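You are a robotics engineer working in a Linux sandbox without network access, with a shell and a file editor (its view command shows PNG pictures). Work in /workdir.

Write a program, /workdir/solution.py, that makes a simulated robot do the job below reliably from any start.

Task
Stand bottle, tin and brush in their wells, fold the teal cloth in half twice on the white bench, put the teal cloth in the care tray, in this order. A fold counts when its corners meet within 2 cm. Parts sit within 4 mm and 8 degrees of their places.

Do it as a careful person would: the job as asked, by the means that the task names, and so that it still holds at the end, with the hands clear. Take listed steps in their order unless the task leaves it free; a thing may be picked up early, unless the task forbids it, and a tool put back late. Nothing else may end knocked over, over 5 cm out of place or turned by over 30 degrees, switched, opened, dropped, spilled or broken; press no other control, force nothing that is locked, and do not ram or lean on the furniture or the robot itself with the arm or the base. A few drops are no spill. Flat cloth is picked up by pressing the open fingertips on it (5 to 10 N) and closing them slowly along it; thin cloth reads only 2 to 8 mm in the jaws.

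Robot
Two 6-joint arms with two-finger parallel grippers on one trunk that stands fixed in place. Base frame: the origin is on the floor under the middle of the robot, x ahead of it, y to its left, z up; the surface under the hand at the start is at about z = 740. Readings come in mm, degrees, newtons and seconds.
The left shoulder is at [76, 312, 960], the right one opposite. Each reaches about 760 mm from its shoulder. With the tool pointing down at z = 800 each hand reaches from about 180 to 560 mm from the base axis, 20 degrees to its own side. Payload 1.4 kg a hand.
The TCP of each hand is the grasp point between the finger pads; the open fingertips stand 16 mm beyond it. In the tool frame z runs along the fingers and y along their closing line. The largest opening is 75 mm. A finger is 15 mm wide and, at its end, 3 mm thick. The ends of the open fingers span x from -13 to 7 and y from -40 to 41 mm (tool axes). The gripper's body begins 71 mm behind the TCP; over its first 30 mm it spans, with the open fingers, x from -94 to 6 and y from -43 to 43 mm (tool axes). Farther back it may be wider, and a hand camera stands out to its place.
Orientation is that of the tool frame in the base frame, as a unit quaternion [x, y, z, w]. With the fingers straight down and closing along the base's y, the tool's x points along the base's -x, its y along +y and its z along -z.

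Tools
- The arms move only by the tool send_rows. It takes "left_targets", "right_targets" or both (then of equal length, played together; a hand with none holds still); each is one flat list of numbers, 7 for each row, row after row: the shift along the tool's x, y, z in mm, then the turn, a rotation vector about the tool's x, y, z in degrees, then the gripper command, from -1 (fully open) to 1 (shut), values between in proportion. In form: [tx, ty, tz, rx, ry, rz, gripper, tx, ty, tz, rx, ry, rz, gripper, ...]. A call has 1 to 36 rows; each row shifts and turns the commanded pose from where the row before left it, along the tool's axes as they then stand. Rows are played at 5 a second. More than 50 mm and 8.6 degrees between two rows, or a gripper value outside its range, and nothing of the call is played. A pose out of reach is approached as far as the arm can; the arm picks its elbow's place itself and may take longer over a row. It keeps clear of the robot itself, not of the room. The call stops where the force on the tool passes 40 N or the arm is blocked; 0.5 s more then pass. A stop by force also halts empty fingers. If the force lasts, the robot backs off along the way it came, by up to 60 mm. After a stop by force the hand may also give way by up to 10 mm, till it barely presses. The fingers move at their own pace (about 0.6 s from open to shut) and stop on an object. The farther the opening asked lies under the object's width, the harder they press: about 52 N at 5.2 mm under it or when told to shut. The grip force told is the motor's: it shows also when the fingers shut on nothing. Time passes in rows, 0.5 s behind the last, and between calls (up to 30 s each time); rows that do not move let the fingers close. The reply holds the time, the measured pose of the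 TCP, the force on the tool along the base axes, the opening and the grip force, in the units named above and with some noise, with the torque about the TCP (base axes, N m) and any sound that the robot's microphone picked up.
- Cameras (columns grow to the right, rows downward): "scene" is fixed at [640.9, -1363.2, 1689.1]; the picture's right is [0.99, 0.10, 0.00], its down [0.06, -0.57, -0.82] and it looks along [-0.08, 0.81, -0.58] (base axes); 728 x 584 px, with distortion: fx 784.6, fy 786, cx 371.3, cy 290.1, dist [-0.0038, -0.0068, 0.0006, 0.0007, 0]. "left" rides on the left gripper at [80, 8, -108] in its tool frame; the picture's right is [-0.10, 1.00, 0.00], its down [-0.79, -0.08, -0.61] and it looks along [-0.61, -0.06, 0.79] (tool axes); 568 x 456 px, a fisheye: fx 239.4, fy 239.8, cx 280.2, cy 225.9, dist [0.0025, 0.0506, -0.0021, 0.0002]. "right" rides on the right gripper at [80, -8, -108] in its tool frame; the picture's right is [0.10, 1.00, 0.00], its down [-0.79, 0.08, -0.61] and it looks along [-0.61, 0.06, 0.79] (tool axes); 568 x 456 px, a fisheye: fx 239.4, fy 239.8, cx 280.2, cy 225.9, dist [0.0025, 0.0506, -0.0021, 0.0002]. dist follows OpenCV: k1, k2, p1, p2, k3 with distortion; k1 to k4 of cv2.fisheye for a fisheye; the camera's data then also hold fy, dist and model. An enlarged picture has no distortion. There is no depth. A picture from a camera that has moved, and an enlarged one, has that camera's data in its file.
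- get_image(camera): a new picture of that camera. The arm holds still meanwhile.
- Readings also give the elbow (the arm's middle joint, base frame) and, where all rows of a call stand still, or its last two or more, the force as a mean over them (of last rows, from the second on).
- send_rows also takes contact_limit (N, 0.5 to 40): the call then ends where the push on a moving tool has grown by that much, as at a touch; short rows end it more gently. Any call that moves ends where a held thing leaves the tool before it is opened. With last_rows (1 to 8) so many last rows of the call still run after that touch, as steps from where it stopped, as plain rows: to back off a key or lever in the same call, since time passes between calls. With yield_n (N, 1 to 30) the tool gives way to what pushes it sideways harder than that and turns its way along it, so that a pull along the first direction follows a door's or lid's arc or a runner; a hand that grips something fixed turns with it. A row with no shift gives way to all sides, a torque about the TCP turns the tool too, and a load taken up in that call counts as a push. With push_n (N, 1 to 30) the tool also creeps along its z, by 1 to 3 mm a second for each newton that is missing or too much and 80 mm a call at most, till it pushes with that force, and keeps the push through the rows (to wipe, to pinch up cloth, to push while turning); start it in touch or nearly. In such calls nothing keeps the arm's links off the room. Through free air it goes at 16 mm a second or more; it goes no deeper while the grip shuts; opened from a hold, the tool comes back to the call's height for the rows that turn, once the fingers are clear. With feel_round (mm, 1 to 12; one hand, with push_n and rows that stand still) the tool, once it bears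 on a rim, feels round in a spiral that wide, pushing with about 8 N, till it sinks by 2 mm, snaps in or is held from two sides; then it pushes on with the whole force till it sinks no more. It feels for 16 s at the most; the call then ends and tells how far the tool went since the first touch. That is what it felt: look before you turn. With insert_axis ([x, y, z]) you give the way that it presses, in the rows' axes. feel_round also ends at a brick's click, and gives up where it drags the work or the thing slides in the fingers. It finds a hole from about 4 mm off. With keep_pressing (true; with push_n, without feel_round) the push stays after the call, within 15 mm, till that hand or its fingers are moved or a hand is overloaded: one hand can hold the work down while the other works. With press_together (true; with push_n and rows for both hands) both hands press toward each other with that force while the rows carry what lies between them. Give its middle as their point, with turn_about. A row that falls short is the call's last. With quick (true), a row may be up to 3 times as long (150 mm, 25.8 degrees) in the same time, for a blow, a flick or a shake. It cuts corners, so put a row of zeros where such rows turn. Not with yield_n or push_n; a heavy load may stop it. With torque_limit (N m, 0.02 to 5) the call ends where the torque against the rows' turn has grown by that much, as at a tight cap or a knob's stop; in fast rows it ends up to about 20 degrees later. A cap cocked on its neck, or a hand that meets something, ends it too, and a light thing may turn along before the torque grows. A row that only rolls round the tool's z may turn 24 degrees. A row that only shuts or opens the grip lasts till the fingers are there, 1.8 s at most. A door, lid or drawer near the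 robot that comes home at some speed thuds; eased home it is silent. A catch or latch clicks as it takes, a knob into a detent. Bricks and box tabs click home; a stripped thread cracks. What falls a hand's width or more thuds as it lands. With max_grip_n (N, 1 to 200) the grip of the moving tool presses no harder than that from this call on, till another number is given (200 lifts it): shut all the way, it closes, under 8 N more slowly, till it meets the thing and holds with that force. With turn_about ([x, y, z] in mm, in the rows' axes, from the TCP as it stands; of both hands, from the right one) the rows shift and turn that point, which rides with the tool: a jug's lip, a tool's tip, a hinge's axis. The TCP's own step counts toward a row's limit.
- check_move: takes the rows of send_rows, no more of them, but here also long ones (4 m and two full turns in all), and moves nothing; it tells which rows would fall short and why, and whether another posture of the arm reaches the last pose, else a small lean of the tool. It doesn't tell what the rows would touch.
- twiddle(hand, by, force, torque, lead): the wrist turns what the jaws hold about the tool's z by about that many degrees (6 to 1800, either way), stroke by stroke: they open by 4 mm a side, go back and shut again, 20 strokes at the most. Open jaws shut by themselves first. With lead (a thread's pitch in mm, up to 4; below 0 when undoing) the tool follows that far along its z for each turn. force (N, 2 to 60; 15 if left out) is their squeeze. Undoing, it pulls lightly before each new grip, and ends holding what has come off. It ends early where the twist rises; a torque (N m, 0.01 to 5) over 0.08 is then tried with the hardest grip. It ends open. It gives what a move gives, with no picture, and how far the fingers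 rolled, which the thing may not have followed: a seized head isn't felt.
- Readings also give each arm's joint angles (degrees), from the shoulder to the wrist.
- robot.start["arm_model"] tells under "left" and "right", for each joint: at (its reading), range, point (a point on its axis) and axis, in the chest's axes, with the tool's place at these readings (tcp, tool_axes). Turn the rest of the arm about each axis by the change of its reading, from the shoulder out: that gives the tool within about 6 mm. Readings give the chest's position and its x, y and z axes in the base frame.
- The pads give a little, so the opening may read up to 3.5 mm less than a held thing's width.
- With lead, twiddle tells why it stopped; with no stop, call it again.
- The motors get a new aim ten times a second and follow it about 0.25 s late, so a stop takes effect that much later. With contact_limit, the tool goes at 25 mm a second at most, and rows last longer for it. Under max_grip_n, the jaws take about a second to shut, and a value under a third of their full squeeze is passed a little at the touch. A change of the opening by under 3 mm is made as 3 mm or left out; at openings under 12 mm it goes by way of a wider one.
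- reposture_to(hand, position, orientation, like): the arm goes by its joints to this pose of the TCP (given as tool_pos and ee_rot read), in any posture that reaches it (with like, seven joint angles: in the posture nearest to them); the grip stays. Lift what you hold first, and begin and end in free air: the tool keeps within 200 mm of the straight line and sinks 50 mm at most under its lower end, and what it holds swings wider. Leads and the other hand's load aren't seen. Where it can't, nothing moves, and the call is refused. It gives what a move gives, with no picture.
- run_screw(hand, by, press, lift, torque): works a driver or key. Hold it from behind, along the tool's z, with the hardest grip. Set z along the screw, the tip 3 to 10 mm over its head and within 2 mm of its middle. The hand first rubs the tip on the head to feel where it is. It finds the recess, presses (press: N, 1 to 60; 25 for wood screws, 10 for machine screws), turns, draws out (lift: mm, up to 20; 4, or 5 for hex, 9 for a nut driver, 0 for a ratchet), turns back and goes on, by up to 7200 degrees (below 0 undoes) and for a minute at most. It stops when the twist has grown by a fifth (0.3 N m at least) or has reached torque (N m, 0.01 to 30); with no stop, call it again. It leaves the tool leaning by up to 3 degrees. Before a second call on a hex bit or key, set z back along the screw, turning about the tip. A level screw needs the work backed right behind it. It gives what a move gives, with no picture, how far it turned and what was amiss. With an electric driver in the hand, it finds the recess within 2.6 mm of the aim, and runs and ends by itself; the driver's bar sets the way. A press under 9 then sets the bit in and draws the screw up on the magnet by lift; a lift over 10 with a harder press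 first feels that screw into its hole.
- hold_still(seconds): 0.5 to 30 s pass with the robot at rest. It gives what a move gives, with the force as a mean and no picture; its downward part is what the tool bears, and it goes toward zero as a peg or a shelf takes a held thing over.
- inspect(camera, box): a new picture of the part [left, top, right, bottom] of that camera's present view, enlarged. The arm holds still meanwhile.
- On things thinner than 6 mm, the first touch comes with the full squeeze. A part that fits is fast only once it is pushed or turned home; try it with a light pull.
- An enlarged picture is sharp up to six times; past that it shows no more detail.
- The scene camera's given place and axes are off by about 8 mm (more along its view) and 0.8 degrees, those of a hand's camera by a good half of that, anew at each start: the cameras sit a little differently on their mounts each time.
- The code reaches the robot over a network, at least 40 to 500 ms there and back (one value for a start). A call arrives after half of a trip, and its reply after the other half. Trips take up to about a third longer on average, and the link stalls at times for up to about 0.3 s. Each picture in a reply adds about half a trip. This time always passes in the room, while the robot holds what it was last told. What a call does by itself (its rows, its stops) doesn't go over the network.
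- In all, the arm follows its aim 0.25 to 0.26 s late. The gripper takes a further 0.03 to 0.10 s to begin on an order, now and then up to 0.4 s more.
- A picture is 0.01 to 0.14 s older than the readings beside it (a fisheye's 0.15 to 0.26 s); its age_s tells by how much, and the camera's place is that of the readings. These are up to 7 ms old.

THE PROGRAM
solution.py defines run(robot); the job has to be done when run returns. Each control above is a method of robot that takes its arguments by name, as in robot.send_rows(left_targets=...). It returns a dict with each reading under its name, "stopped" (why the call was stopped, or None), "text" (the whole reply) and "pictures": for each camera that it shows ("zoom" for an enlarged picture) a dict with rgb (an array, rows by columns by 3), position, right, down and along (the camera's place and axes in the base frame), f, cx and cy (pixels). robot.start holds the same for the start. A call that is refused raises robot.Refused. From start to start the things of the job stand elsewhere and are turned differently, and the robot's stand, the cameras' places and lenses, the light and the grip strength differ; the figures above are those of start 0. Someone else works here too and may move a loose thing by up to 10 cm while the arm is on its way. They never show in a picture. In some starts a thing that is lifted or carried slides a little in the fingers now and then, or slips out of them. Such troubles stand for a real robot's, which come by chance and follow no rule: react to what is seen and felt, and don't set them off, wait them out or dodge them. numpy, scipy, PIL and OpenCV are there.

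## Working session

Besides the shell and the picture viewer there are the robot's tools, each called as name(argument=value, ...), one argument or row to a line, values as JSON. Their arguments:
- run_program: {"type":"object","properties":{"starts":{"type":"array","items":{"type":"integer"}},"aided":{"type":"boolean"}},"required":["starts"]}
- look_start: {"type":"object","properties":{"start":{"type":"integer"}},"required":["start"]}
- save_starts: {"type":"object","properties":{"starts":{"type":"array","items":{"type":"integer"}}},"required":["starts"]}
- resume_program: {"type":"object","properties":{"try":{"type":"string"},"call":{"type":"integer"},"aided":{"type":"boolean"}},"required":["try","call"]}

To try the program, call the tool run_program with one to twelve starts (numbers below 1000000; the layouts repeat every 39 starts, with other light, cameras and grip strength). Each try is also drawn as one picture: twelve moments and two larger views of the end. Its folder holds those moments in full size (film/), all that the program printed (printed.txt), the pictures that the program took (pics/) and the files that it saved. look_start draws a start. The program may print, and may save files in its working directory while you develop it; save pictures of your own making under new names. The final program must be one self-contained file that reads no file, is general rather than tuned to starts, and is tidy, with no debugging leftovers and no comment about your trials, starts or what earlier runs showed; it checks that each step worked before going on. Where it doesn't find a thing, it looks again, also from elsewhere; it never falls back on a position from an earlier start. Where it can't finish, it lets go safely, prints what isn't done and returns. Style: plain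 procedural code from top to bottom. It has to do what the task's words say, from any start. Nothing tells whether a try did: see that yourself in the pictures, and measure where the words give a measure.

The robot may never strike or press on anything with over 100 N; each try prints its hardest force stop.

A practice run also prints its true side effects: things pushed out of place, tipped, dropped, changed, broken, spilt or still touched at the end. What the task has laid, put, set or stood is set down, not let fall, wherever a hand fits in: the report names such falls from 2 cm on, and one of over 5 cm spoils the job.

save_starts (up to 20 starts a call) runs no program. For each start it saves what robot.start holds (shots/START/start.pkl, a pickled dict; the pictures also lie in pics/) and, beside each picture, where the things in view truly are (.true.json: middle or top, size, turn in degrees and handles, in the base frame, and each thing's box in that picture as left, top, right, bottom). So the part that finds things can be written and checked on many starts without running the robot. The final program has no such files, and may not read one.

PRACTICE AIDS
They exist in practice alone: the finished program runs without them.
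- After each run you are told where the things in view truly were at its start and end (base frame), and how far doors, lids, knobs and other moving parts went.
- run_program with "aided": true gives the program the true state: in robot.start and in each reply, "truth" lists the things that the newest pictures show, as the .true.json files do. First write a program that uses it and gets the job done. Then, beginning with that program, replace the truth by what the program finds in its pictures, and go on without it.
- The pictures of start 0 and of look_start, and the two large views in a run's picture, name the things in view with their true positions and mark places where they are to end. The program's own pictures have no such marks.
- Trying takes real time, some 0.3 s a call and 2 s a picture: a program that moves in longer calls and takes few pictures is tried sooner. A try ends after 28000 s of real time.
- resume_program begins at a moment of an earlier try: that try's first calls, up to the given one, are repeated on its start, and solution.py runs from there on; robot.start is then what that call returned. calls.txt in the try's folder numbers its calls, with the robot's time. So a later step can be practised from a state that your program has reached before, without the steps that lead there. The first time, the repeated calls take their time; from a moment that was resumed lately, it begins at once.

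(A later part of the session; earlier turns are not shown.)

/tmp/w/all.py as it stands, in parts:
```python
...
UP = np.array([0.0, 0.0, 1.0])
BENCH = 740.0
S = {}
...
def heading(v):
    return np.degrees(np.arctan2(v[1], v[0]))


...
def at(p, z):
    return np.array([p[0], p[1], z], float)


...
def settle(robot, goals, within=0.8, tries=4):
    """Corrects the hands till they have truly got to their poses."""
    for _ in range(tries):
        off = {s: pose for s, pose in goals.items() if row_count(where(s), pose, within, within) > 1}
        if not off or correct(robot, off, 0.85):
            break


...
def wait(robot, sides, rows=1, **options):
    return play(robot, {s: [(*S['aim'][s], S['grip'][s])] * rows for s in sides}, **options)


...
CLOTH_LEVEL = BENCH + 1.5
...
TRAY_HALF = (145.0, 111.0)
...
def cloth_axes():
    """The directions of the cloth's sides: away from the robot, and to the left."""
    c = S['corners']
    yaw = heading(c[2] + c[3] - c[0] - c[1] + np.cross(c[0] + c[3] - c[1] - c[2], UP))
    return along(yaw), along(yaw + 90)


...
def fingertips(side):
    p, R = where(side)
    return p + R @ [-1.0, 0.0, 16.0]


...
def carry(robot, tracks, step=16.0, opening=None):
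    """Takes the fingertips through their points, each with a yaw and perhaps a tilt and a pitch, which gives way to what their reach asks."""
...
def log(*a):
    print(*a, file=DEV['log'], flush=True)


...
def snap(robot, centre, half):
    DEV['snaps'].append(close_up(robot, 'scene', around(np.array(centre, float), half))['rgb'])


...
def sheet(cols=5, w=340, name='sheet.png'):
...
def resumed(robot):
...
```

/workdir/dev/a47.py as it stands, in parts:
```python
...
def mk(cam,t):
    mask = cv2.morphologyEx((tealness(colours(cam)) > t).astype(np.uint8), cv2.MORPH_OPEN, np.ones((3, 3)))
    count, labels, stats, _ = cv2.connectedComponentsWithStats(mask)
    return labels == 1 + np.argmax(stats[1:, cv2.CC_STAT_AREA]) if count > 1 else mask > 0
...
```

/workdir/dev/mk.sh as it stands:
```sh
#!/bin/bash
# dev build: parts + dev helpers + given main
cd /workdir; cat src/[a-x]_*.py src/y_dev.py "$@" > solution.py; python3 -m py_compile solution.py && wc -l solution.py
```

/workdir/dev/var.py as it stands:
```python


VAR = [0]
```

View /workdir/dev/last.png

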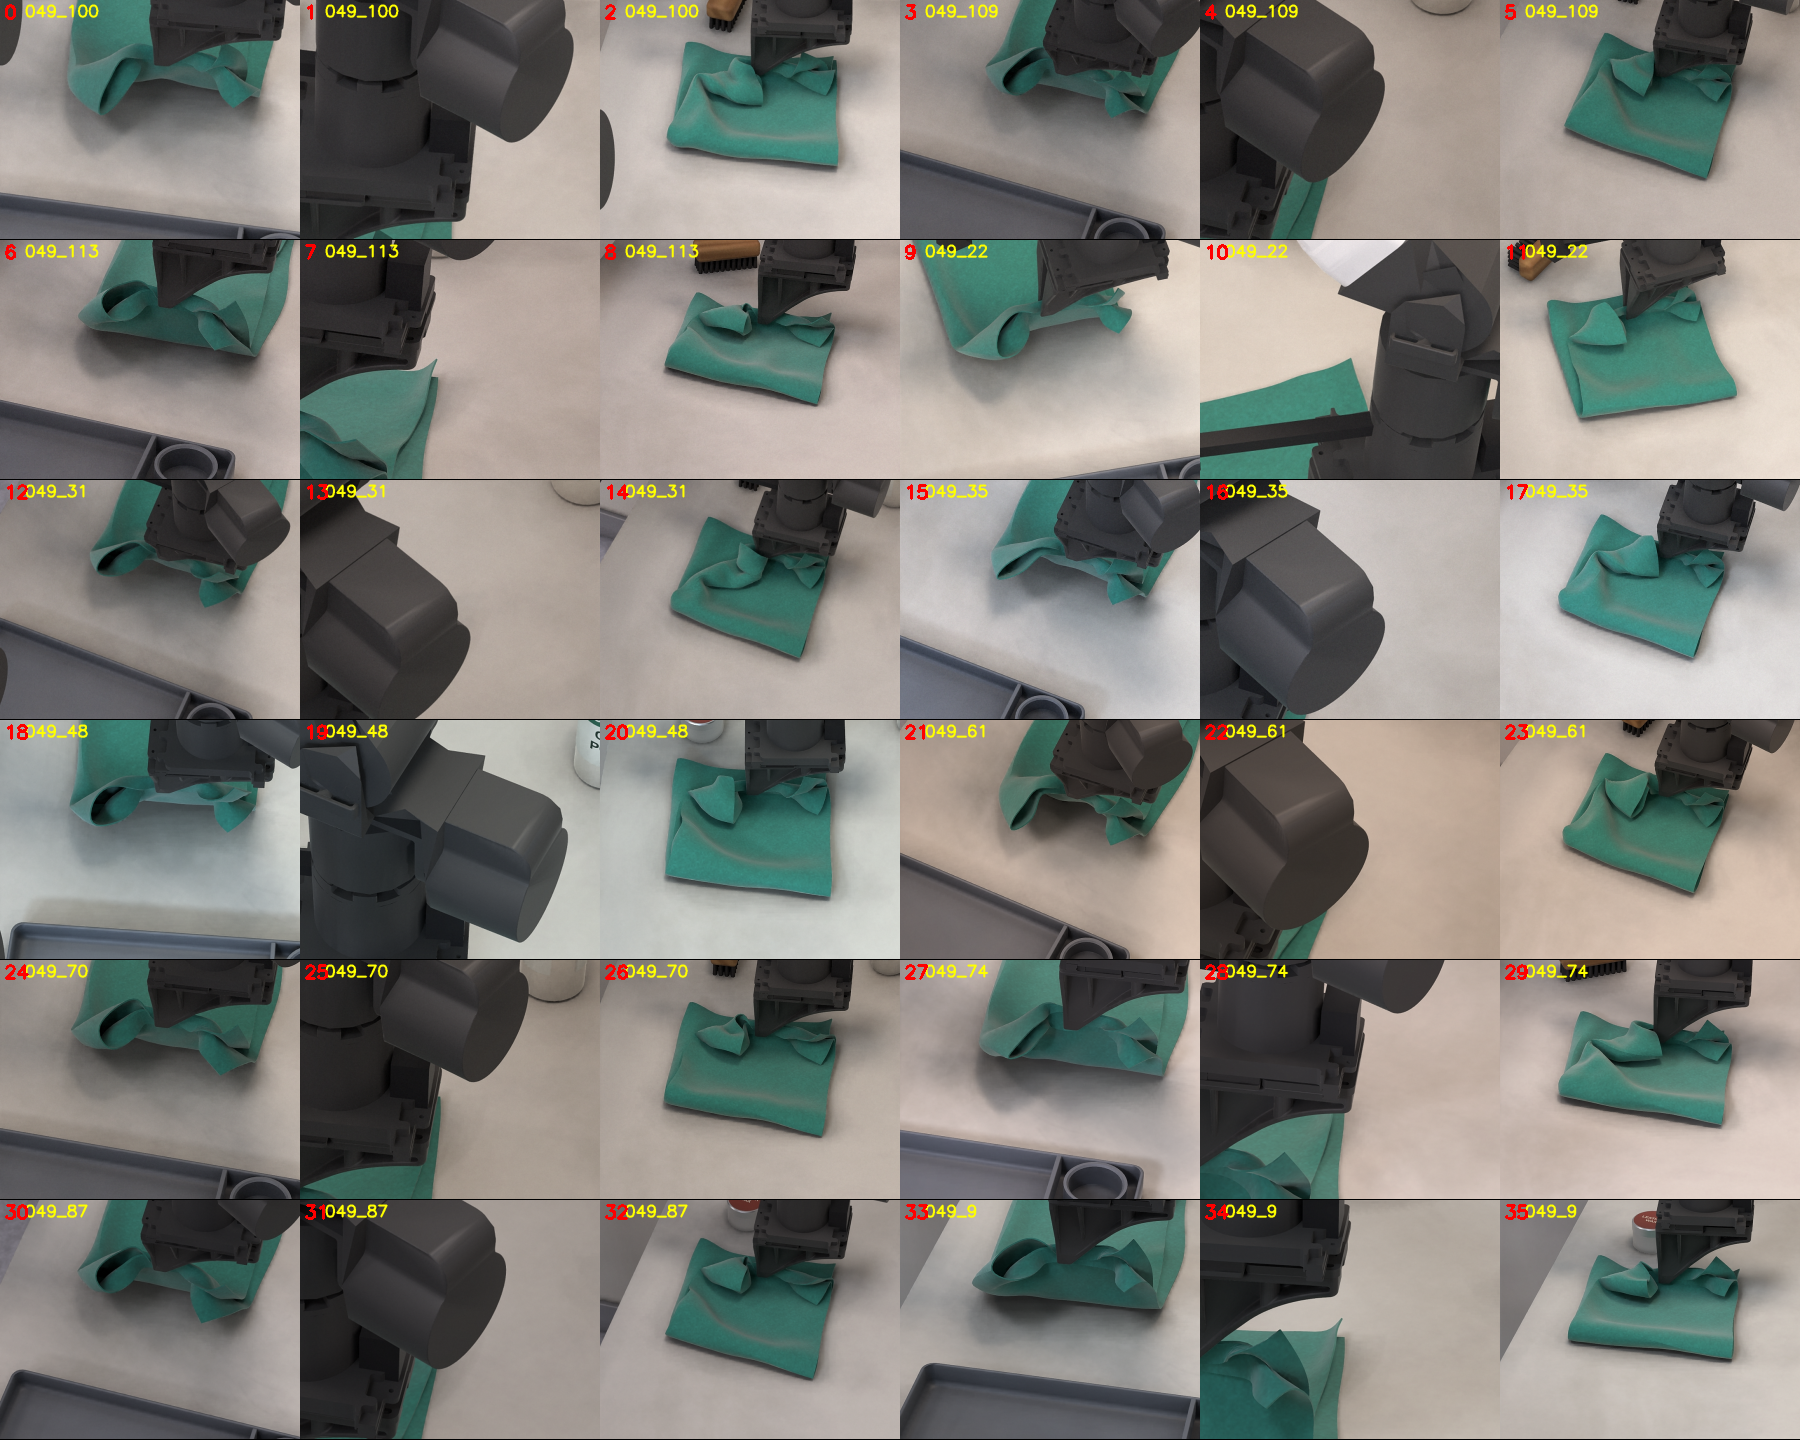

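```bash
cd /workdir; cat dev/save.py; for s in 31 100; do grep -n -B3 -A6 "^PINCH" runs/049_start$s/log.txt | sed -n '12,22p' | cut -c1-170; grep "^measured" runs/049_start$s/log.txt | head -3; done; sed -n '95,102p' runs/049_start31/calls.txt | cut -c1-150
```

```text
import sys,glob,pickle,base64
out={}
for d in glob.glob(f'/workdir/runs/{sys.argv[1]}_start*'):
    try: S=pickle.load(open(d+'/dev.pkl','rb'))['S']
    except Exception as e: print(d,e); continue
    out[int(d.split('start')[1])]={k:S[k] for k in ('errors','tray','scene_error','things','corners','seated','work','bench_edge') if k in S}
open('/workdir/dev/saved.py','w').write("\n\nimport base64\nSAVED = pickle.loads(base64.b64decode(%r))\n"%base64.b64encode(pickle.dumps(out)))
140-  #85 t133.5 l n7 p[400.6 -12.7 761.6] d[0.4 2.4 3.7] dR[-0.3  0.2  0.3] F[-1.2  1.6  7.8] w45.7 g0.1 {'push_n': 10} 
141-pressed [(array([0.1, 0.2, 4.1]), array([ 0.1, -0.1,  0. ]))]
142-  #86 t136.8 l n11 p[402.3   1.1 762.1] d[  2.9 -17.8   0.1] dR[-3.4 -0.6 -0.3] F[ 4.4 -4.4 11.8] w4.7 g54.1 {'push_n': 10} 
143:PINCH [(4.7, 54.1, 4.6)] [np.float64(32.0)]
144-  #87 t138.2 l n3 p[401.6   2.7 762.6] d[ -0.7   1.6 -23.4] dR[ 0.2 -0.   0.1] F[ 1.7 -2.6  5. ] w4.3 g54.5  
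145-  #88 t139.6 l n2 p[399.8   7.8 763.7] d[ -2.5   6.7 -34.1] dR[1.6 0.2 0. ] F[ 3.7 -2.9  0.6] w4.3 g53.8  
146-  #89 t140.9 l n2 p[394.9  14.1 767.8] d[-4.9  6.4 -7.6] dR[1.7 1.  0. ] F[-1.3  0.3 -2.3] w4.3 g54.0  
147-  #90 t142.5 l n3 p[395.6  17.8 801.8] d[0.8 3.7 0.9] dR[ 0.6 -0.2 -0. ] F[ 1.  -0.5 -2.2] w4.3 g53.6  
148-  #91 t143.8 l n2 p[404.3  32.7 818.5] d[3.1 2.2 2.6] dR[ 0.6 -0.9  0.2] F[ 2.7 -2.5  0. ] w4.3 g53.9  
149-  #92 picture scene zoom
--
measured 0 [[266, 309], [327, -28], [665, 25], [604, 362]] [343.  342.6 342.6 342. ]
measured 0 [[298, 320], [314, -33], [484, -22], [465, 319]] [354.7 170.  343.1 166.9]
measured 1 [[298, 309], [310, 149], [481, 158], [462, 343]] [160.8 171.2 186.  167.4]
136-  #83 t116.9 l n7 p[394.  -36.  760.3] d[ 3.  -1.2  2.4] dR[-0.6 -0.6 -0. ] F[-4.9  3.3  8. ] w45.9 g0.4 {'push_n': 10} 
137-pressed [(array([ 1.7, -0.7,  2.8]), array([ 0.3, -0.4, -0.2]))]
138-  #84 t120.0 l n11 p[394.5 -22.3 759.7] d[  1.7 -17.7  -0.5] dR[-3.4  0.  -0.1] F[-5.9  4.3 12.5] w4.1 g60.0 {'push_n': 10} 
139:PINCH [(4.1, 60.0, 4.3)] [np.float64(30.9)]
140-  #85 t121.4 l n3 p[394.1 -20.3 761.5] d[ -0.4   2.  -22.2] dR[0.3 0.  0. ] F[ 4.1 -4.8  3.9] w4.1 g60.5  
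141-  #86 t122.5 l n2 p[391.5 -14.4 762.3] d[ -3.1   7.9 -33.4] dR[2.1 0.4 0. ] F[ 2.  -2.6  1. ] w4.1 g60.5  
142-  #87 t123.7 l n2 p[386.9  -6.8 764.6] d[-4.6  7.7 -9.8] dR[1.7 1.3 0. ] F[-1.2 -0.2 -1.8] w4.1 g60.2  
143-  #88 t125.0 l n2 p[386.5  -7.4 777.4] d[-5.   7.1 -9. ] dR[ 1.7  1.2 -0.1] F[ 6.  -5.  -3.3] w4.1 g59.9  
144-  #89 t126.2 l n2 p[386.8  -6.  800.8] d[ 0.1  1.4 -0.4] dR[ 0.3 -0.3  0.2] F[-6.6  6.2 -0.8] w4.1 g60.3  
145-  #90 t127.3 l n2 p[395.1   9.4 818. ] d[1.4 2.3 2. ] dR[ 0.8 -0.1  0.3] F[ 6.3 -5.3 -1. ] w4.1 g59.8  
--
measured 0 [[342, 307], [300, -33], [639, -81], [681, 258]] [343.6 342.2 343.2 342.2]
measured 0 [[290, 302], [306, -56], [475, -47], [459, 295]] [359.1 169.5 343.9 169. ]
measured 1 [[292, 293], [303, 122], [475, 137], [453, 317]] [171.5 172.4 182.  163.4]
95 148.6 s send_rows
96 149.0 s get_image
97 149.7 s inspect
98 153.4 s send_rows
99 154.6 s send_rows
100 155.7 s send_rows
101 156.2 s inspect
102 157.8 s send_rows
```

```bash
cd /workdir; python3 dev/save.py 049; cat > dev/f3.py <<'E'


def prep2(robot, c, across):
    S['corners'] = np.array([at(p, CLOTH_LEVEL) for p in c]); c = S['corners']
    ahead, left = cloth_axes(); yaw = heading(ahead); side = 'left'
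    drag = max(c[3][1] - max(185, S['tray'][1] + TRAY_HALF[1] + 390), 10)
    end = at(c[3] - across * ahead - drag * left, BENCH)
    carry(robot, {side: [(end - 280 * left + 55 * UP, yaw)]})
    return end, ahead, left, yaw


def swing2(robot, end, ahead, left, yaw, way, step=16.0):
    return carry(robot, {'left': [(end + a * left + x * ahead + h * UP, yaw + dy, tilt, pitch) for a, h, x, dy, tilt, pitch in [(*w, 0, 0, 0, 0)[:6] for w in way]]}, step)


BASE = [(-260, 70), (-190, 80), (-122, 65), (-66, 40), (-41, 19), (-37.5, 11)]
BACK = [(-45, 25), (-70, 50), (-125, 80), (-190, 90), (-260, 70), (-281, 55)]
CS = {31: ([[298, 320], [314, -33], [484, -22], [465, 319]], 79.5), 100: ([[290, 302], [306, -56], [475, -47], [459, 295]], 79.2)}
E
cat > dev/m30.py <<'E'


def run(robot):
    n = resumed(robot)
    try:
        end, ahead, left, yaw = prep2(robot, *CS[n])
        for way in VAR:
            swing2(robot, end, ahead, left, yaw, way[:3])
            snap(robot, end - 120 * left + 20 * UP, 120)
            swing2(robot, end, ahead, left, yaw, way[3:])
            snap(robot, end - 86 * left, 120)
            swing2(robot, end, ahead, left, yaw, BACK)
    finally:
        sheet(6, 300)
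E
cat > dev/w.sh <<'E'
#!/bin/bash
cd /workdir; echo -e "\n\nVAR = $2" > dev/var.py; dev/mk.sh dev/saved.py dev/f3.py dev/var.py dev/$1.py > /dev/null
E
chmod +x dev/w.sh; dev/w.sh m30 "[BASE, BASE, [(-260,45),(-190,42),(-122,38),(-66,30),(-41,19),(-37.5,11)], [(-250,100),(-190,130),(-122,125),(-66,80),(-41,35),(-37.5,11)], [(-260,70,0,0,-10),(-190,80,0,0,-35),(-122,65,0,0,-45),(-66,40,0,0,-45),(-41,19,0,0,-45),(-37.5,13,0,0,-45)], [(-260,70,0,0,10),(-190,80,0,0,25),(-122,65,0,0,25),(-66,40,0,0,25),(-41,19,0,0,25),(-37.5,11,0,0,25)], [(-260,70),(-190,80),(-122,65),(-50,45),(-10,30),(-37.5,11)], [(-260,70),(-190,80,-10),(-122,65,-25),(-66,40,-25),(-41,19,-15),(-37.5,11)], BASE]"
```

```text
(no output)
```

resume_program(
  try="049_start31",
  call=92,
  aided=true,
)

```text
start 31: the program ran to its end; ended at 263 s after 49 calls; force stops 0; side effects: ck cloth is still touched; picture: runs/050_start31/film.png
truly, at the start (base frame, mm): polish bottle middle [504.0, 446.0, 797.0], turned -155.0 degrees; wax tin middle [378.0, 519.0, 756.0], turned 102.0 degrees; upholstery brush middle [320.0, 422.0, 758.0], turned -87.0 degrees; teal cloth middle [465.0, 178.0, 741.0], its own corners [[260.0, 322.0, 741.0], [323.0, -16.0, 741.0], [660.0, 40.0, 741.0], [597.0, 378.0, 741.0]], 100% lying open; white bench top [545.0, 135.0, 740.0], turned -90.0 degrees; care tray top [361.0, -175.0, 744.0], turned -90.0 degrees; care tray middle [395.0, -175.0, 752.0], turned -90.0 degrees
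truly, at the end (base frame, mm): polish bottle middle [504.0, 446.0, 797.0], turned -155.0 degrees; wax tin middle [378.0, 519.0, 756.0], turned 102.0 degrees; upholstery brush middle [320.0, 422.0, 758.0], turned -87.0 degrees; teal cloth middle [391.0, 157.0, 753.0], its own corners [[464.0, 326.0, 753.0], [459.0, 13.0, 801.0], [457.0, 10.0, 781.0], [464.0, 324.0, 741.0]], 46% lying open; white bench top [545.0, 135.0, 740.0], turned -90.0 degrees; care tray top [361.0, -175.0, 744.0], turned -90.0 degrees; care tray middle [395.0, -175.0, 752.0], turned -90.0 degrees
```

View /workdir/runs/050_start31/sheet.png

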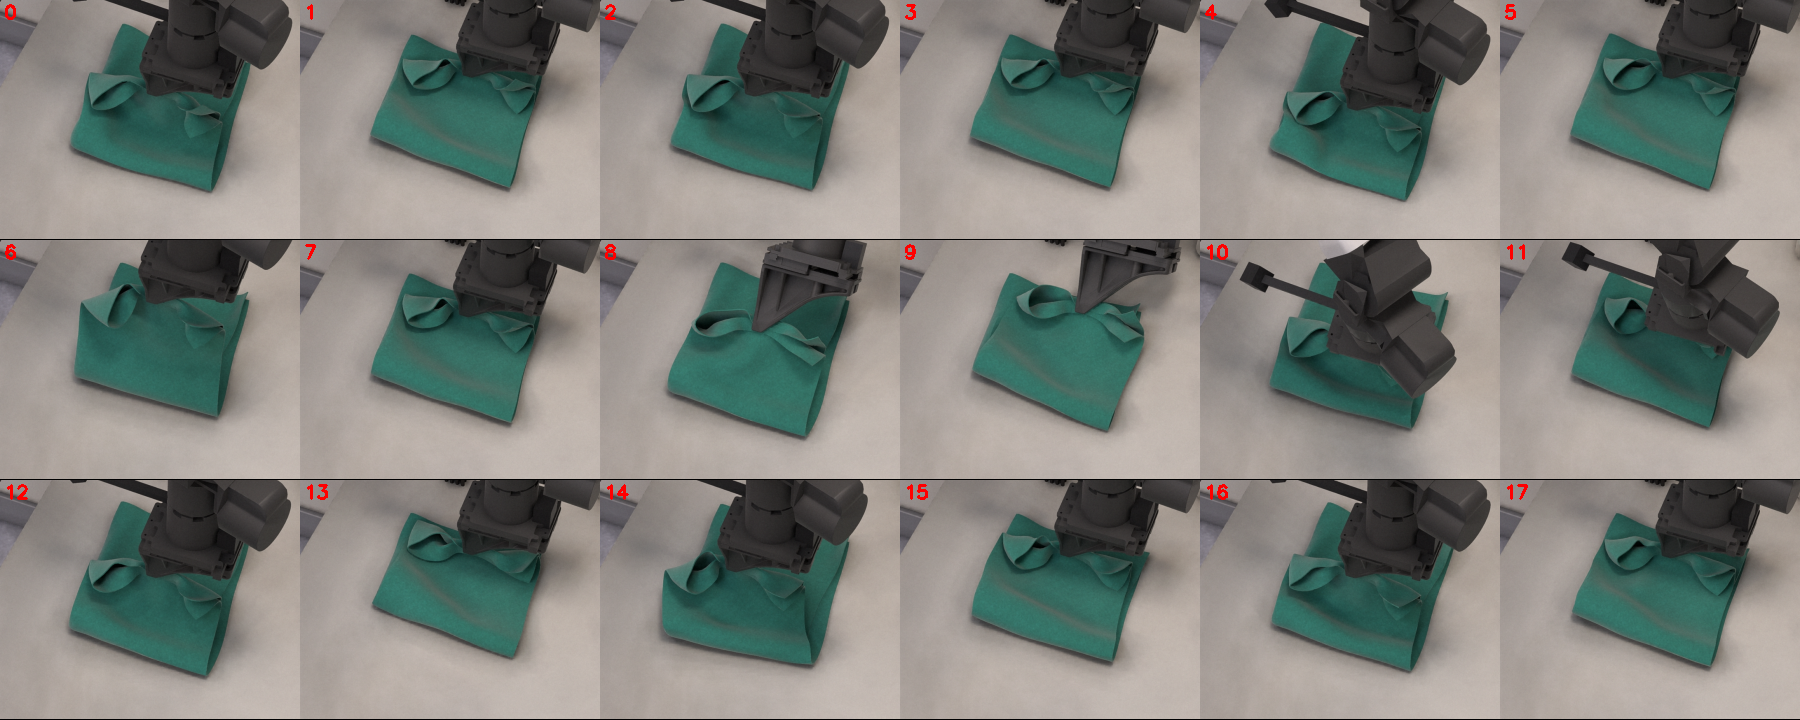

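```bash
cd /workdir; ls runs/050_start31/pics | head; python3 - <<'E'
import cv2,glob,numpy as np
a=sorted(glob.glob('/workdir/runs/050_start31/pics/*.png'))
print(a[:5])
o=[f for f in sorted(glob.glob('/workdir/runs/049_start31/pics/*.png')) if 90<=int(f.split('/')[-1][:3])<=102]
print(o)
ims=[cv2.resize(cv2.imread(f),(500,400)) for f in o[:1]+a[:1]+o[1:]]
while len(ims)%3: ims.append(ims[0]*0)
cv2.imwrite('/workdir/dev/last.png',np.vstack([np.hstack(ims[i:i+3]) for i in range(0,len(ims),3)]))
E
head -20 runs/050_start31/log.txt | cut -c1-150; sed -n '149,166p' runs/049_start31/log.txt | cut -c1-150
```

```text
115_zoom.json
115_zoom.png
116_scene.json
116_scene.png
117_left.json
117_left.png
118_right.json
118_right.png
121_zoom.json
121_zoom.png
['/workdir/runs/050_start31/pics/115_zoom.png', '/workdir/runs/050_start31/pics/116_scene.png', '/workdir/runs/050_start31/pics/117_left.png', '/workdir/runs/050_start31/pics/118_right.png', '/workdir/runs/050_start31/pics/121_zoom.png']
['/workdir/runs/049_start31/pics/090_scene.png', '/workdir/runs/049_start31/pics/091_zoom.png', '/workdir/runs/049_start31/pics/096_zoom.png', '/workdir/runs/049_start31/pics/097_left.png']
  #1 picture scene 
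  #2 picture left 
  #3 picture right 
  #4 t147.6 l n1 p[401.   27.4 817.1] d[3.7 1.6 6.1] dR[-0.2 -0.3  0.1] F[-0.5  0.8  0.3] w4.3 g54.3  
  #5 t150.9 l n12 p[390.5 183.5 820.8] d[ 0.1 -0.1 -0.1] dR[ 0.2  0.6 -0. ] F[ 2.4 -2.3 -0.8] w4.3 g53.9  
  #6 picture scene zoom
  #7 t154.1 l n8 p[388.5 268.2 771. ] d[1.8 0.1 4. ] dR[ 0.1 -0.3  0.1] F[ 0.  -1.   1.6] w4.7 g53.7  
  #8 picture scene zoom
  #9 t159.7 l n20 p[398.2  27.9 816.3] d[0.9 3.1 5.3] dR[-0.2  0.2 -0.3] F[-3.9  3.2  0.3] w4.3 g54.4  
  #10 t163.0 l n12 p[388.  183.3 819.7] d[-2.4 -0.3 -1.3] dR[0.  0.4 0.2] F[-3.2 -0.4  0.3] w4.3 g53.8  
  #11 picture scene zoom
  #12 t166.4 l n8 p[387.  266.8 771.4] d[ 0.4 -1.3  4.4] dR[-0.1 -0.3 -0.3] F[-1.6  0.   2.5] w4.7 g53.9  
  #13 picture scene zoom
  #14 t172.0 l n20 p[399.1  25.8 815.1] d[1.8 1.  4.1] dR[-0.5  0.1 -0.2] F[ 6.1 -3.1 -1. ] w4.7 g53.6  
  #15 t175.4 l n12 p[390.7 182.9 794.8] d[ 0.3 -0.7  0.8] dR[-0.1  0.6  0.1] F[ 3.5 -2.6 -1. ] w4.7 g53.8  
  #16 picture scene zoom
  #17 t178.4 l n7 p[389.5 266.1 771.5] d[ 2.8 -2.   4.5] dR[-0.1 -0.3  0.1] F[-3.6 -0.3  3.6] w4.7 g54.3  
  #18 picture scene zoom
  #19 t184.0 l n20 p[397.1  26.9 813.4] d[-0.2  2.1  2.4] dR[-0.3  0.3 -0.3] F[-4.6  3.5 -0.5] w4.7 g53.7  
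  #20 t187.8 l n14 p[390.3 182.6 881.7] d[-0.1 -1.   0.7] dR[-0.1  0.5  0.1] F[-1.2 -1.   1.5] w4.7 g53.9  
  #92 picture scene zoom
LIFT 99 4.2
  #93 t146.1 l n3 p[398.4  48.3 826.6] d[2.  1.9 0.7] dR[ 0.9 -0.6  0. ] F[ 7.8 -6.6 -0.9] w4.3 g54.4  
  #94 picture left zoom
  #95 t148.6 l n5 p[393.9 118.4 837.4] d[0.5 1.5 1.5] dR[ 1.1 -0.6  0.2] F[ 2.9 -2.2 -0.2] w4.3 g53.8  
  #96 picture left 
dragged2 [474.4 319.5 741.5] (array([386.6, 302.9, 741.5]), array([ 0.1, -1. , -0. ])) [465.9 309.6 740. ]
   TRUE [[461, 309, 756], [453, 108, 846], [450, 84, 808], [466, 310, 741]] top 849.0 open 0.35 d03 16 d12 45 d01 220 d23 236 d02 231 d13 228
  #97 picture scene zoom
SCENE None [468.6 312.2 749. ] 79.49411894175492
  #98 t153.4 l n13 p[397.5 268.5 776. ] d[5.3 1.8 9. ] dR[ 0.5 -1.2 -0.2] F[-0.9 -1.   2.5] w4.3 g54.1  
  #99 t154.6 l n1 p[393.2 267.5 770.5] d[ 5.3  2.4 11.2] dR[ 0.7 -1.  -0.4] F[-0.7 -0.2  3.3] w4.3 g53.9  
  #100 t155.7 l n1 p[390.5 266.4 768.3] d[ 3.4  2.  12. ] dR[ 0.6 -0.5 -0.6] F[-1.4 -0.2  2.8] w4.3 g54.4  
release [391.4 266.5 752.3] 4.3
  #101 picture scene zoom
  #102 t157.8 l n1 p[391.4 266.6 766. ] d[4.2 2.2 9.7] dR[ 0.4 -0.6 -0.3] F[-1.2  0.4  1.5] w23.4 g0.0  
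  #103 t162.3 l n18 p[389.  313.5 818.8] d[1.3 1.6 2.7] dR[-0.  -0.6  0.2] F[ 0.7 -0.3 -1.4] w23.4 g0.1  
  #104 t163.8 l n1 p[389.6 313.8 820.5] d[1.9 1.9 4.4] dR[-0.  -0.9  0.2] F[ 1.3 -1.2 -0.9] w74.9 g0.0  
```

View /workdir/dev/last.png

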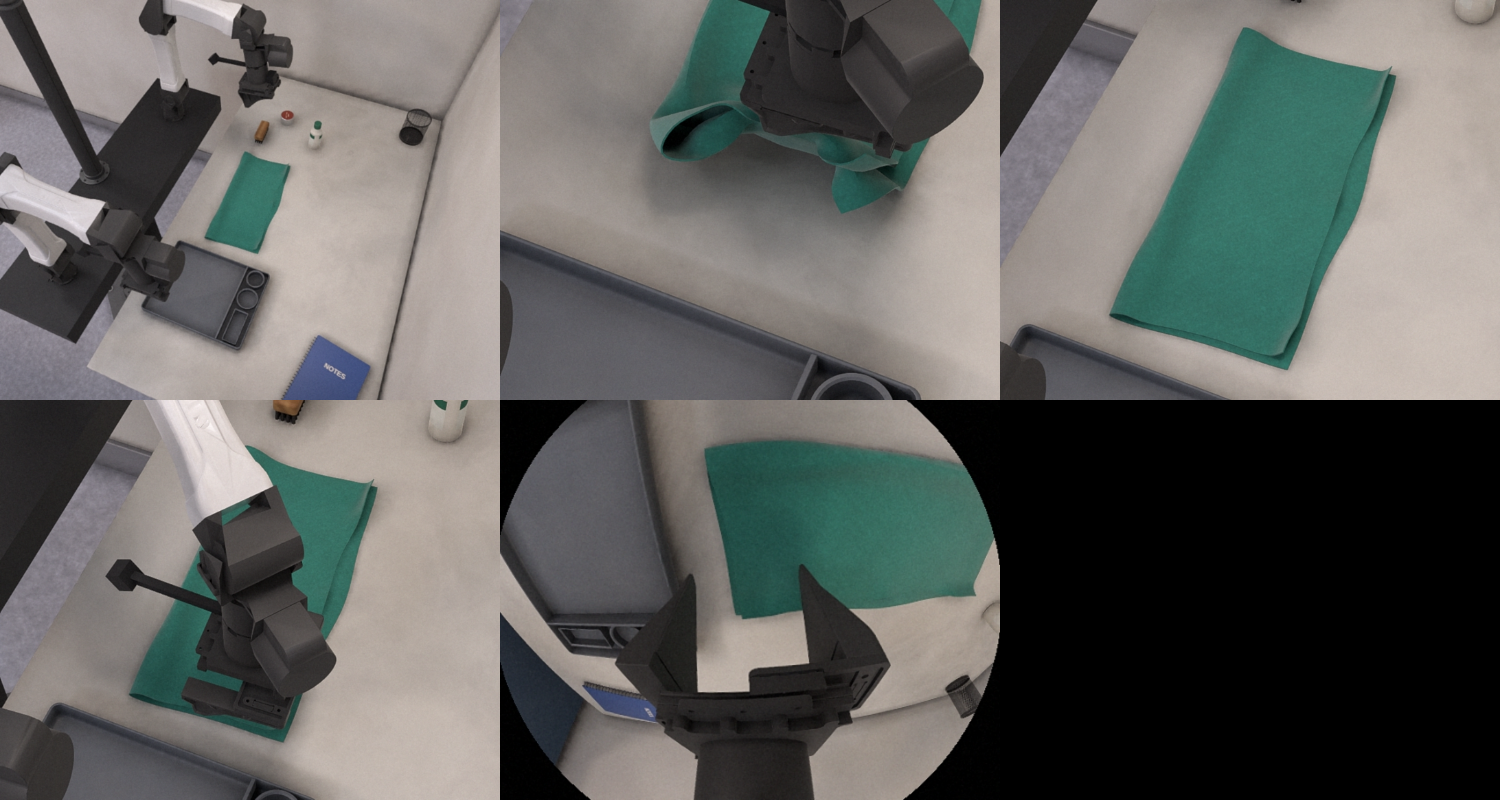

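```bash
cd /workdir; cat > dev/m31.py <<'E'


def run(robot):
    n = resumed(robot)
    try:
        end, ahead, left, yaw = prep2(robot, *CS[n])
        for ways in VAR:
            swing2(robot, end, ahead, left, yaw, BASE[:3])
            for way in ways:
                settle(robot, swing2(robot, end, ahead, left, yaw, way), 1.5, 2)
                snap(robot, end - 86 * left, 120)
                log('AT', way, fingertips('left') - end)
            swing2(robot, end, ahead, left, yaw, BACK)
    finally:
        sheet(6, 300)
E
dev/w.sh m31 "[[[(-66,40),(-41,24)], [(-39,19)], [(-38,15)], [(-37.5,11)], [(-37.5,8)], [(-37.5,11,-7)]], [[(-66,40,10),(-41,24,10)], [(-39,19,10)], [(-38,15,10)], [(-37.5,11,10)], [(-37.5,11,3)], [(-37.5,11,-4)]], [[(-66,40,-10),(-41,24,-10)], [(-39,19,-10)], [(-38,15,-10)], [(-37.5,11,-10)], [(-37.5,11,-3)], [(-37.5,11,4)]]]"
```

```text
(no output)
```

resume_program(
  try="049_start31",
  call=92,
  aided=true,
)

```text
start 31: the program ran to its end; ended at 237 s after 70 calls; force stops 0; side effects: ck cloth is still touched; picture: runs/051_start31/film.png
truly, at the start (base frame, mm): polish bottle middle [504.0, 446.0, 797.0], turned -155.0 degrees; wax tin middle [378.0, 519.0, 756.0], turned 102.0 degrees; upholstery brush middle [320.0, 422.0, 758.0], turned -87.0 degrees; teal cloth middle [465.0, 178.0, 741.0], its own corners [[260.0, 322.0, 741.0], [323.0, -16.0, 741.0], [660.0, 40.0, 741.0], [597.0, 378.0, 741.0]], 100% lying open; white bench top [545.0, 135.0, 740.0], turned -90.0 degrees; care tray top [361.0, -175.0, 744.0], turned -90.0 degrees; care tray middle [395.0, -175.0, 752.0], turned -90.0 degrees
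truly, at the end (base frame, mm): polish bottle middle [504.0, 446.0, 797.0], turned -155.0 degrees; wax tin middle [378.0, 519.0, 756.0], turned 102.0 degrees; upholstery brush middle [320.0, 422.0, 758.0], turned -87.0 degrees; teal cloth middle [390.0, 153.0, 755.0], its own corners [[456.0, 319.0, 753.0], [459.0, 16.0, 810.0], [451.0, 8.0, 781.0], [455.0, 319.0, 741.0]], 43% lying open; white bench top [545.0, 135.0, 740.0], turned -90.0 degrees; care tray top [361.0, -175.0, 744.0], turned -90.0 degrees; care tray middle [395.0, -175.0, 752.0], turned -90.0 degrees
```

View /workdir/runs/051_start31/sheet.png

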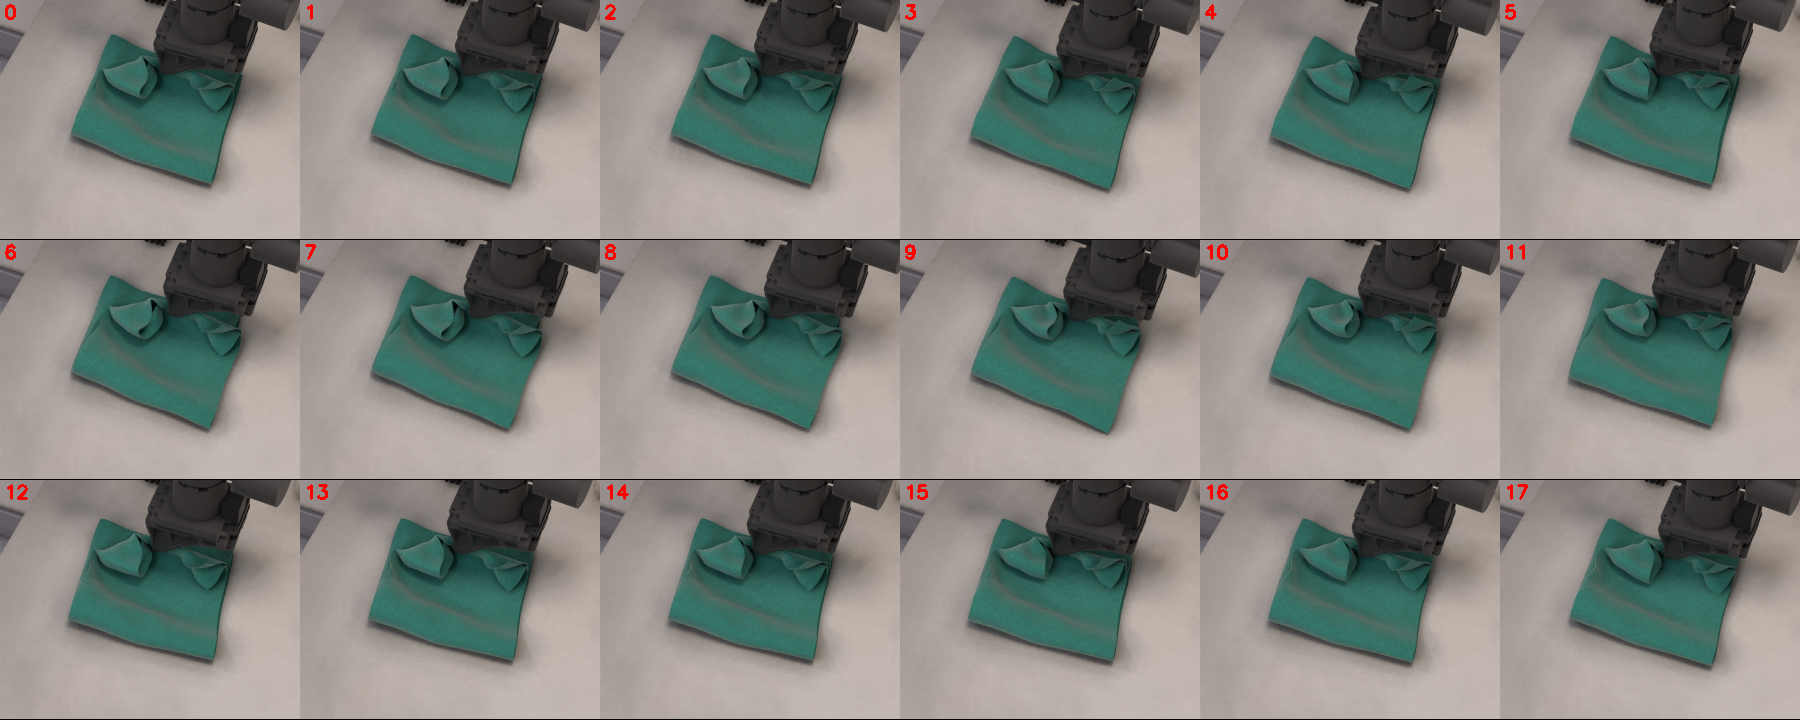

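```bash
cd /workdir; grep ^AT runs/051_start31/log.txt
```

```text
AT [(-66, 40), (-41, 24)] [  1.5 -40.4  22.8]
AT [(-39, 19)] [  2.1 -39.3  18.6]
AT [(-38, 15)] [  0.5 -37.5  15.1]
AT [(-37.5, 11)] [  3.3 -37.3  10.7]
AT [(-37.5, 8)] [  1.7 -37.1   7.7]
AT [(-37.5, 11, -7)] [ -4.9 -38.6  11.4]
AT [(-66, 40, 10), (-41, 24, 10)] [ 11.4 -39.8  22.2]
AT [(-39, 19, 10)] [ 13.  -39.   19.5]
AT [(-38, 15, 10)] [ 12.4 -37.3  16. ]
AT [(-37.5, 11, 10)] [ 11.  -36.6  10.1]
AT [(-37.5, 11, 3)] [  4.2 -37.1  11.8]
AT [(-37.5, 11, -4)] [ -2.3 -37.9  11.2]
AT [(-66, 40, -10), (-41, 24, -10)] [ -8.1 -40.9  22.9]
AT [(-39, 19, -10)] [ -6.  -40.1  19.6]
AT [(-38, 15, -10)] [ -7.5 -38.7  16. ]
AT [(-37.5, 11, -10)] [ -9.4 -37.8  10.6]
AT [(-37.5, 11, -3)] [ -1.7 -38.3  12.2]
AT [(-37.5, 11, 4)] [  5.6 -37.7  12.3]
```

```bash
cd /workdir; cat > dev/m32.py <<'E'


def run(robot):
    n = resumed(robot)
    try:
        end, ahead, left, yaw = prep2(robot, *CS[n])
        for k, way in enumerate(VAR):
            swing2(robot, end, ahead, left, yaw, way)
            t0 = S['last']['t']
            for _ in range(6):
                snap(robot, end - 86 * left, 120)
                log('AT', k, S['last']['t'] - t0, fingertips('left') - end)
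                if _ > 1: wait(robot, ['left'], 2)
            if k < len(VAR) - 1: swing2(robot, end, ahead, left, yaw, BACK)
    finally:
        sheet(6, 300)
E
dev/w.sh m32 "[BASE, [(-260,70,0,0,-10),(-190,80,0,0,-30),(-122,65,0,0,-30),(-66,40,0,0,-30),(-41,19,0,0,-30),(-37.5,9,0,0,-30)], BASE[:3]]"
```

```text
(no output)
```

resume_program(
  try="049_start31",
  call=92,
  aided=true,
)

```text
start 31: the program ran to its end; ended at 200 s after 39 calls; force stops 0; side effects: ck cloth is still touched; picture: runs/052_start31/film.png
truly, at the start (base frame, mm): polish bottle middle [504.0, 446.0, 797.0], turned -155.0 degrees; wax tin middle [378.0, 519.0, 756.0], turned 102.0 degrees; upholstery brush middle [320.0, 422.0, 758.0], turned -87.0 degrees; teal cloth middle [465.0, 178.0, 741.0], its own corners [[260.0, 322.0, 741.0], [323.0, -16.0, 741.0], [660.0, 40.0, 741.0], [597.0, 378.0, 741.0]], 100% lying open; white bench top [545.0, 135.0, 740.0], turned -90.0 degrees; care tray top [361.0, -175.0, 744.0], turned -90.0 degrees; care tray middle [395.0, -175.0, 752.0], turned -90.0 degrees
truly, at the end (base frame, mm): polish bottle middle [504.0, 446.0, 797.0], turned -155.0 degrees; wax tin middle [378.0, 519.0, 756.0], turned 102.0 degrees; upholstery brush middle [320.0, 422.0, 758.0], turned -87.0 degrees; teal cloth middle [386.0, 205.0, 757.0], its own corners [[455.0, 325.0, 756.0], [449.0, 167.0, 819.0], [445.0, 163.0, 787.0], [458.0, 325.0, 741.0]], 29% lying open; white bench top [545.0, 135.0, 740.0], turned -90.0 degrees; care tray top [361.0, -175.0, 744.0], turned -90.0 degrees; care tray middle [395.0, -175.0, 752.0], turned -90.0 degrees
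```

View /workdir/runs/052_start31/sheet.png

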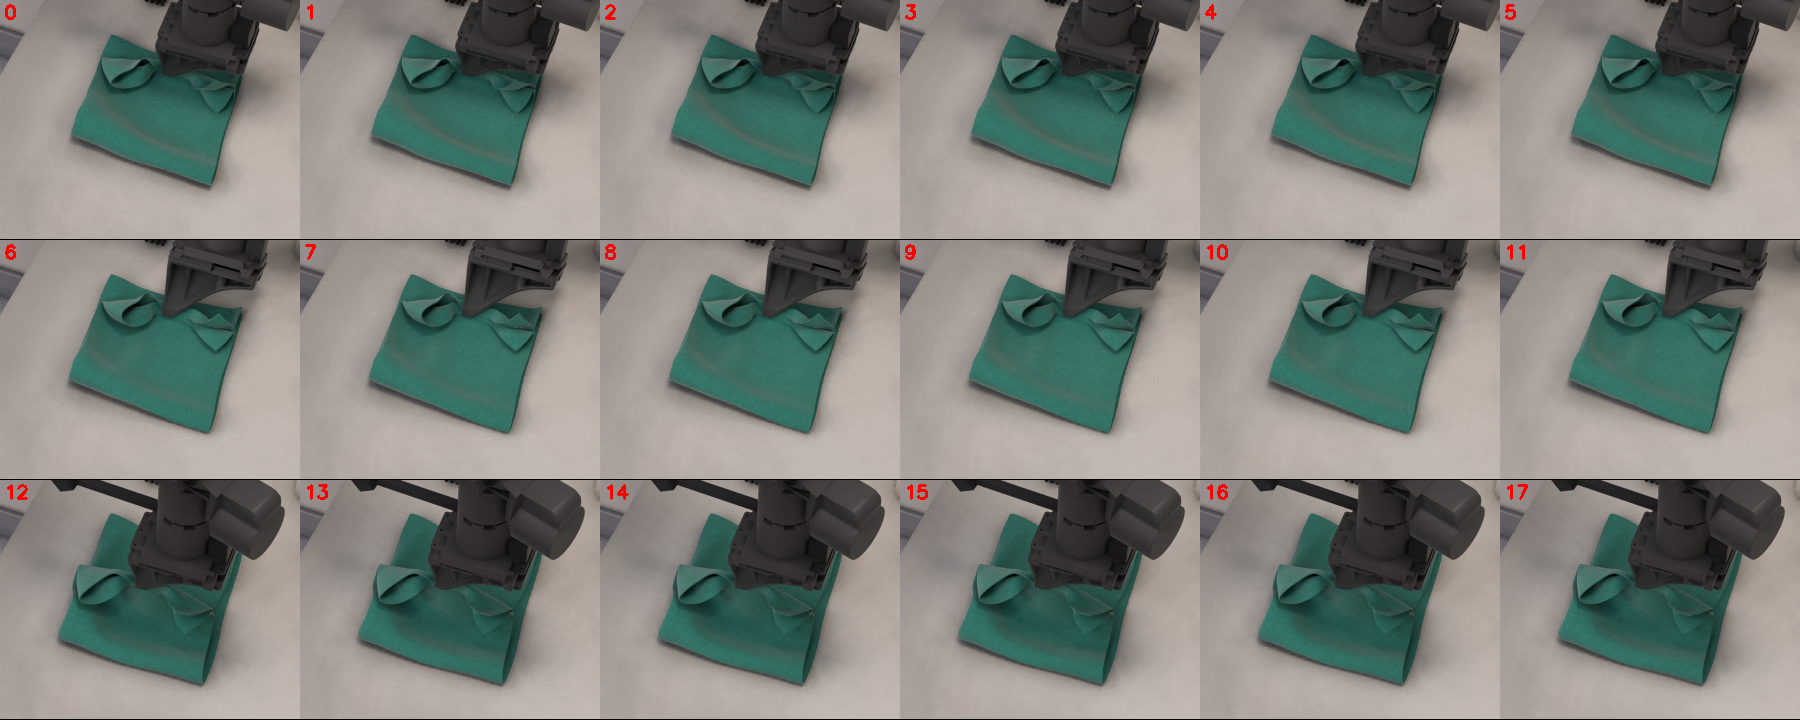

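```bash
cd /workdir; grep ^AT runs/052_start31/log.txt
```

```text
AT 0 0.0 [  3.3 -37.3  16.1]
AT 0 0.0 [  3.3 -37.3  16.1]
AT 0 0.0 [  3.3 -37.3  16.1]
AT 0 3.4000000000000057 [  2.7 -37.4  15.9]
AT 0 5.400000000000006 [  2.3 -37.5  16.1]
AT 0 7.400000000000006 [  2.3 -37.5  16.1]
AT 1 0.0 [  1.6 -38.1  11.6]
AT 1 0.0 [  1.6 -38.1  11.6]
AT 1 0.0 [  1.6 -38.1  11.6]
AT 1 3.1000000000000227 [  1.6 -38.2  11.8]
AT 1 5.0 [  1.6 -38.2  11.8]
AT 1 7.0 [  1.7 -38.1  11.8]
AT 2 0.0 [   5.1 -124.8   65.9]
AT 2 0.0 [   5.1 -124.8   65.9]
AT 2 0.0 [   5.1 -124.8   65.9]
AT 2 3.0999999999999943 [   4.9 -124.9   65.9]
AT 2 5.099999999999994 [   4.9 -124.9   65.9]
AT 2 7.0 [   4.9 -124.9   65.9]
```

```bash
cd /workdir; ls runs | awk -F_ '{print $1}' | uniq -c | tr '\n' ';'; echo; for r in 033 034 035 036 037 039 040 041 042 043 044 045 046 047; do for d in runs/${r}_start*; do echo "$(basename $d) $(grep -hE '^(PAR|plies|F2)' $d/log.txt 2>/dev/null | tr '\n' ' ' | cut -c1-230)"; done; done | grep F2 | head -70
```

```text
      1 003;      1 004;      1 005;      1 006;      1 007;      3 008;      4 009;      6 010;      4 011;      6 012;      8 013;      6 014;     10 015;      1 016;      4 017;      3 018;      6 019;      8 020;      1 021;      1 022;      1 023;     12 024;     12 025;      1 026;     12 027;      1 028;      1 029;      1 030;     12 031;      1 032;     12 033;     12 034;     12 035;     12 036;     12 037;     12 038;      1 039;     12 040;      1 041;      1 042;      1 043;      1 044;      1 045;      1 046;     12 047;     12 048;     12 049;      1 050;      1 051;      1 052;
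042_start32 plies 8.7 48.4 8.2 F2 c3 [470, 325, 741] [[8,1,2],[-2,11,4],[68,-177,0]] max 201 
043_start26 plies 4.5 58.0 4.6 F2 c3 [535, 249, 741] [[2,-10,5],[-29,-12,15],[-10,-15,28]] max 35 
```

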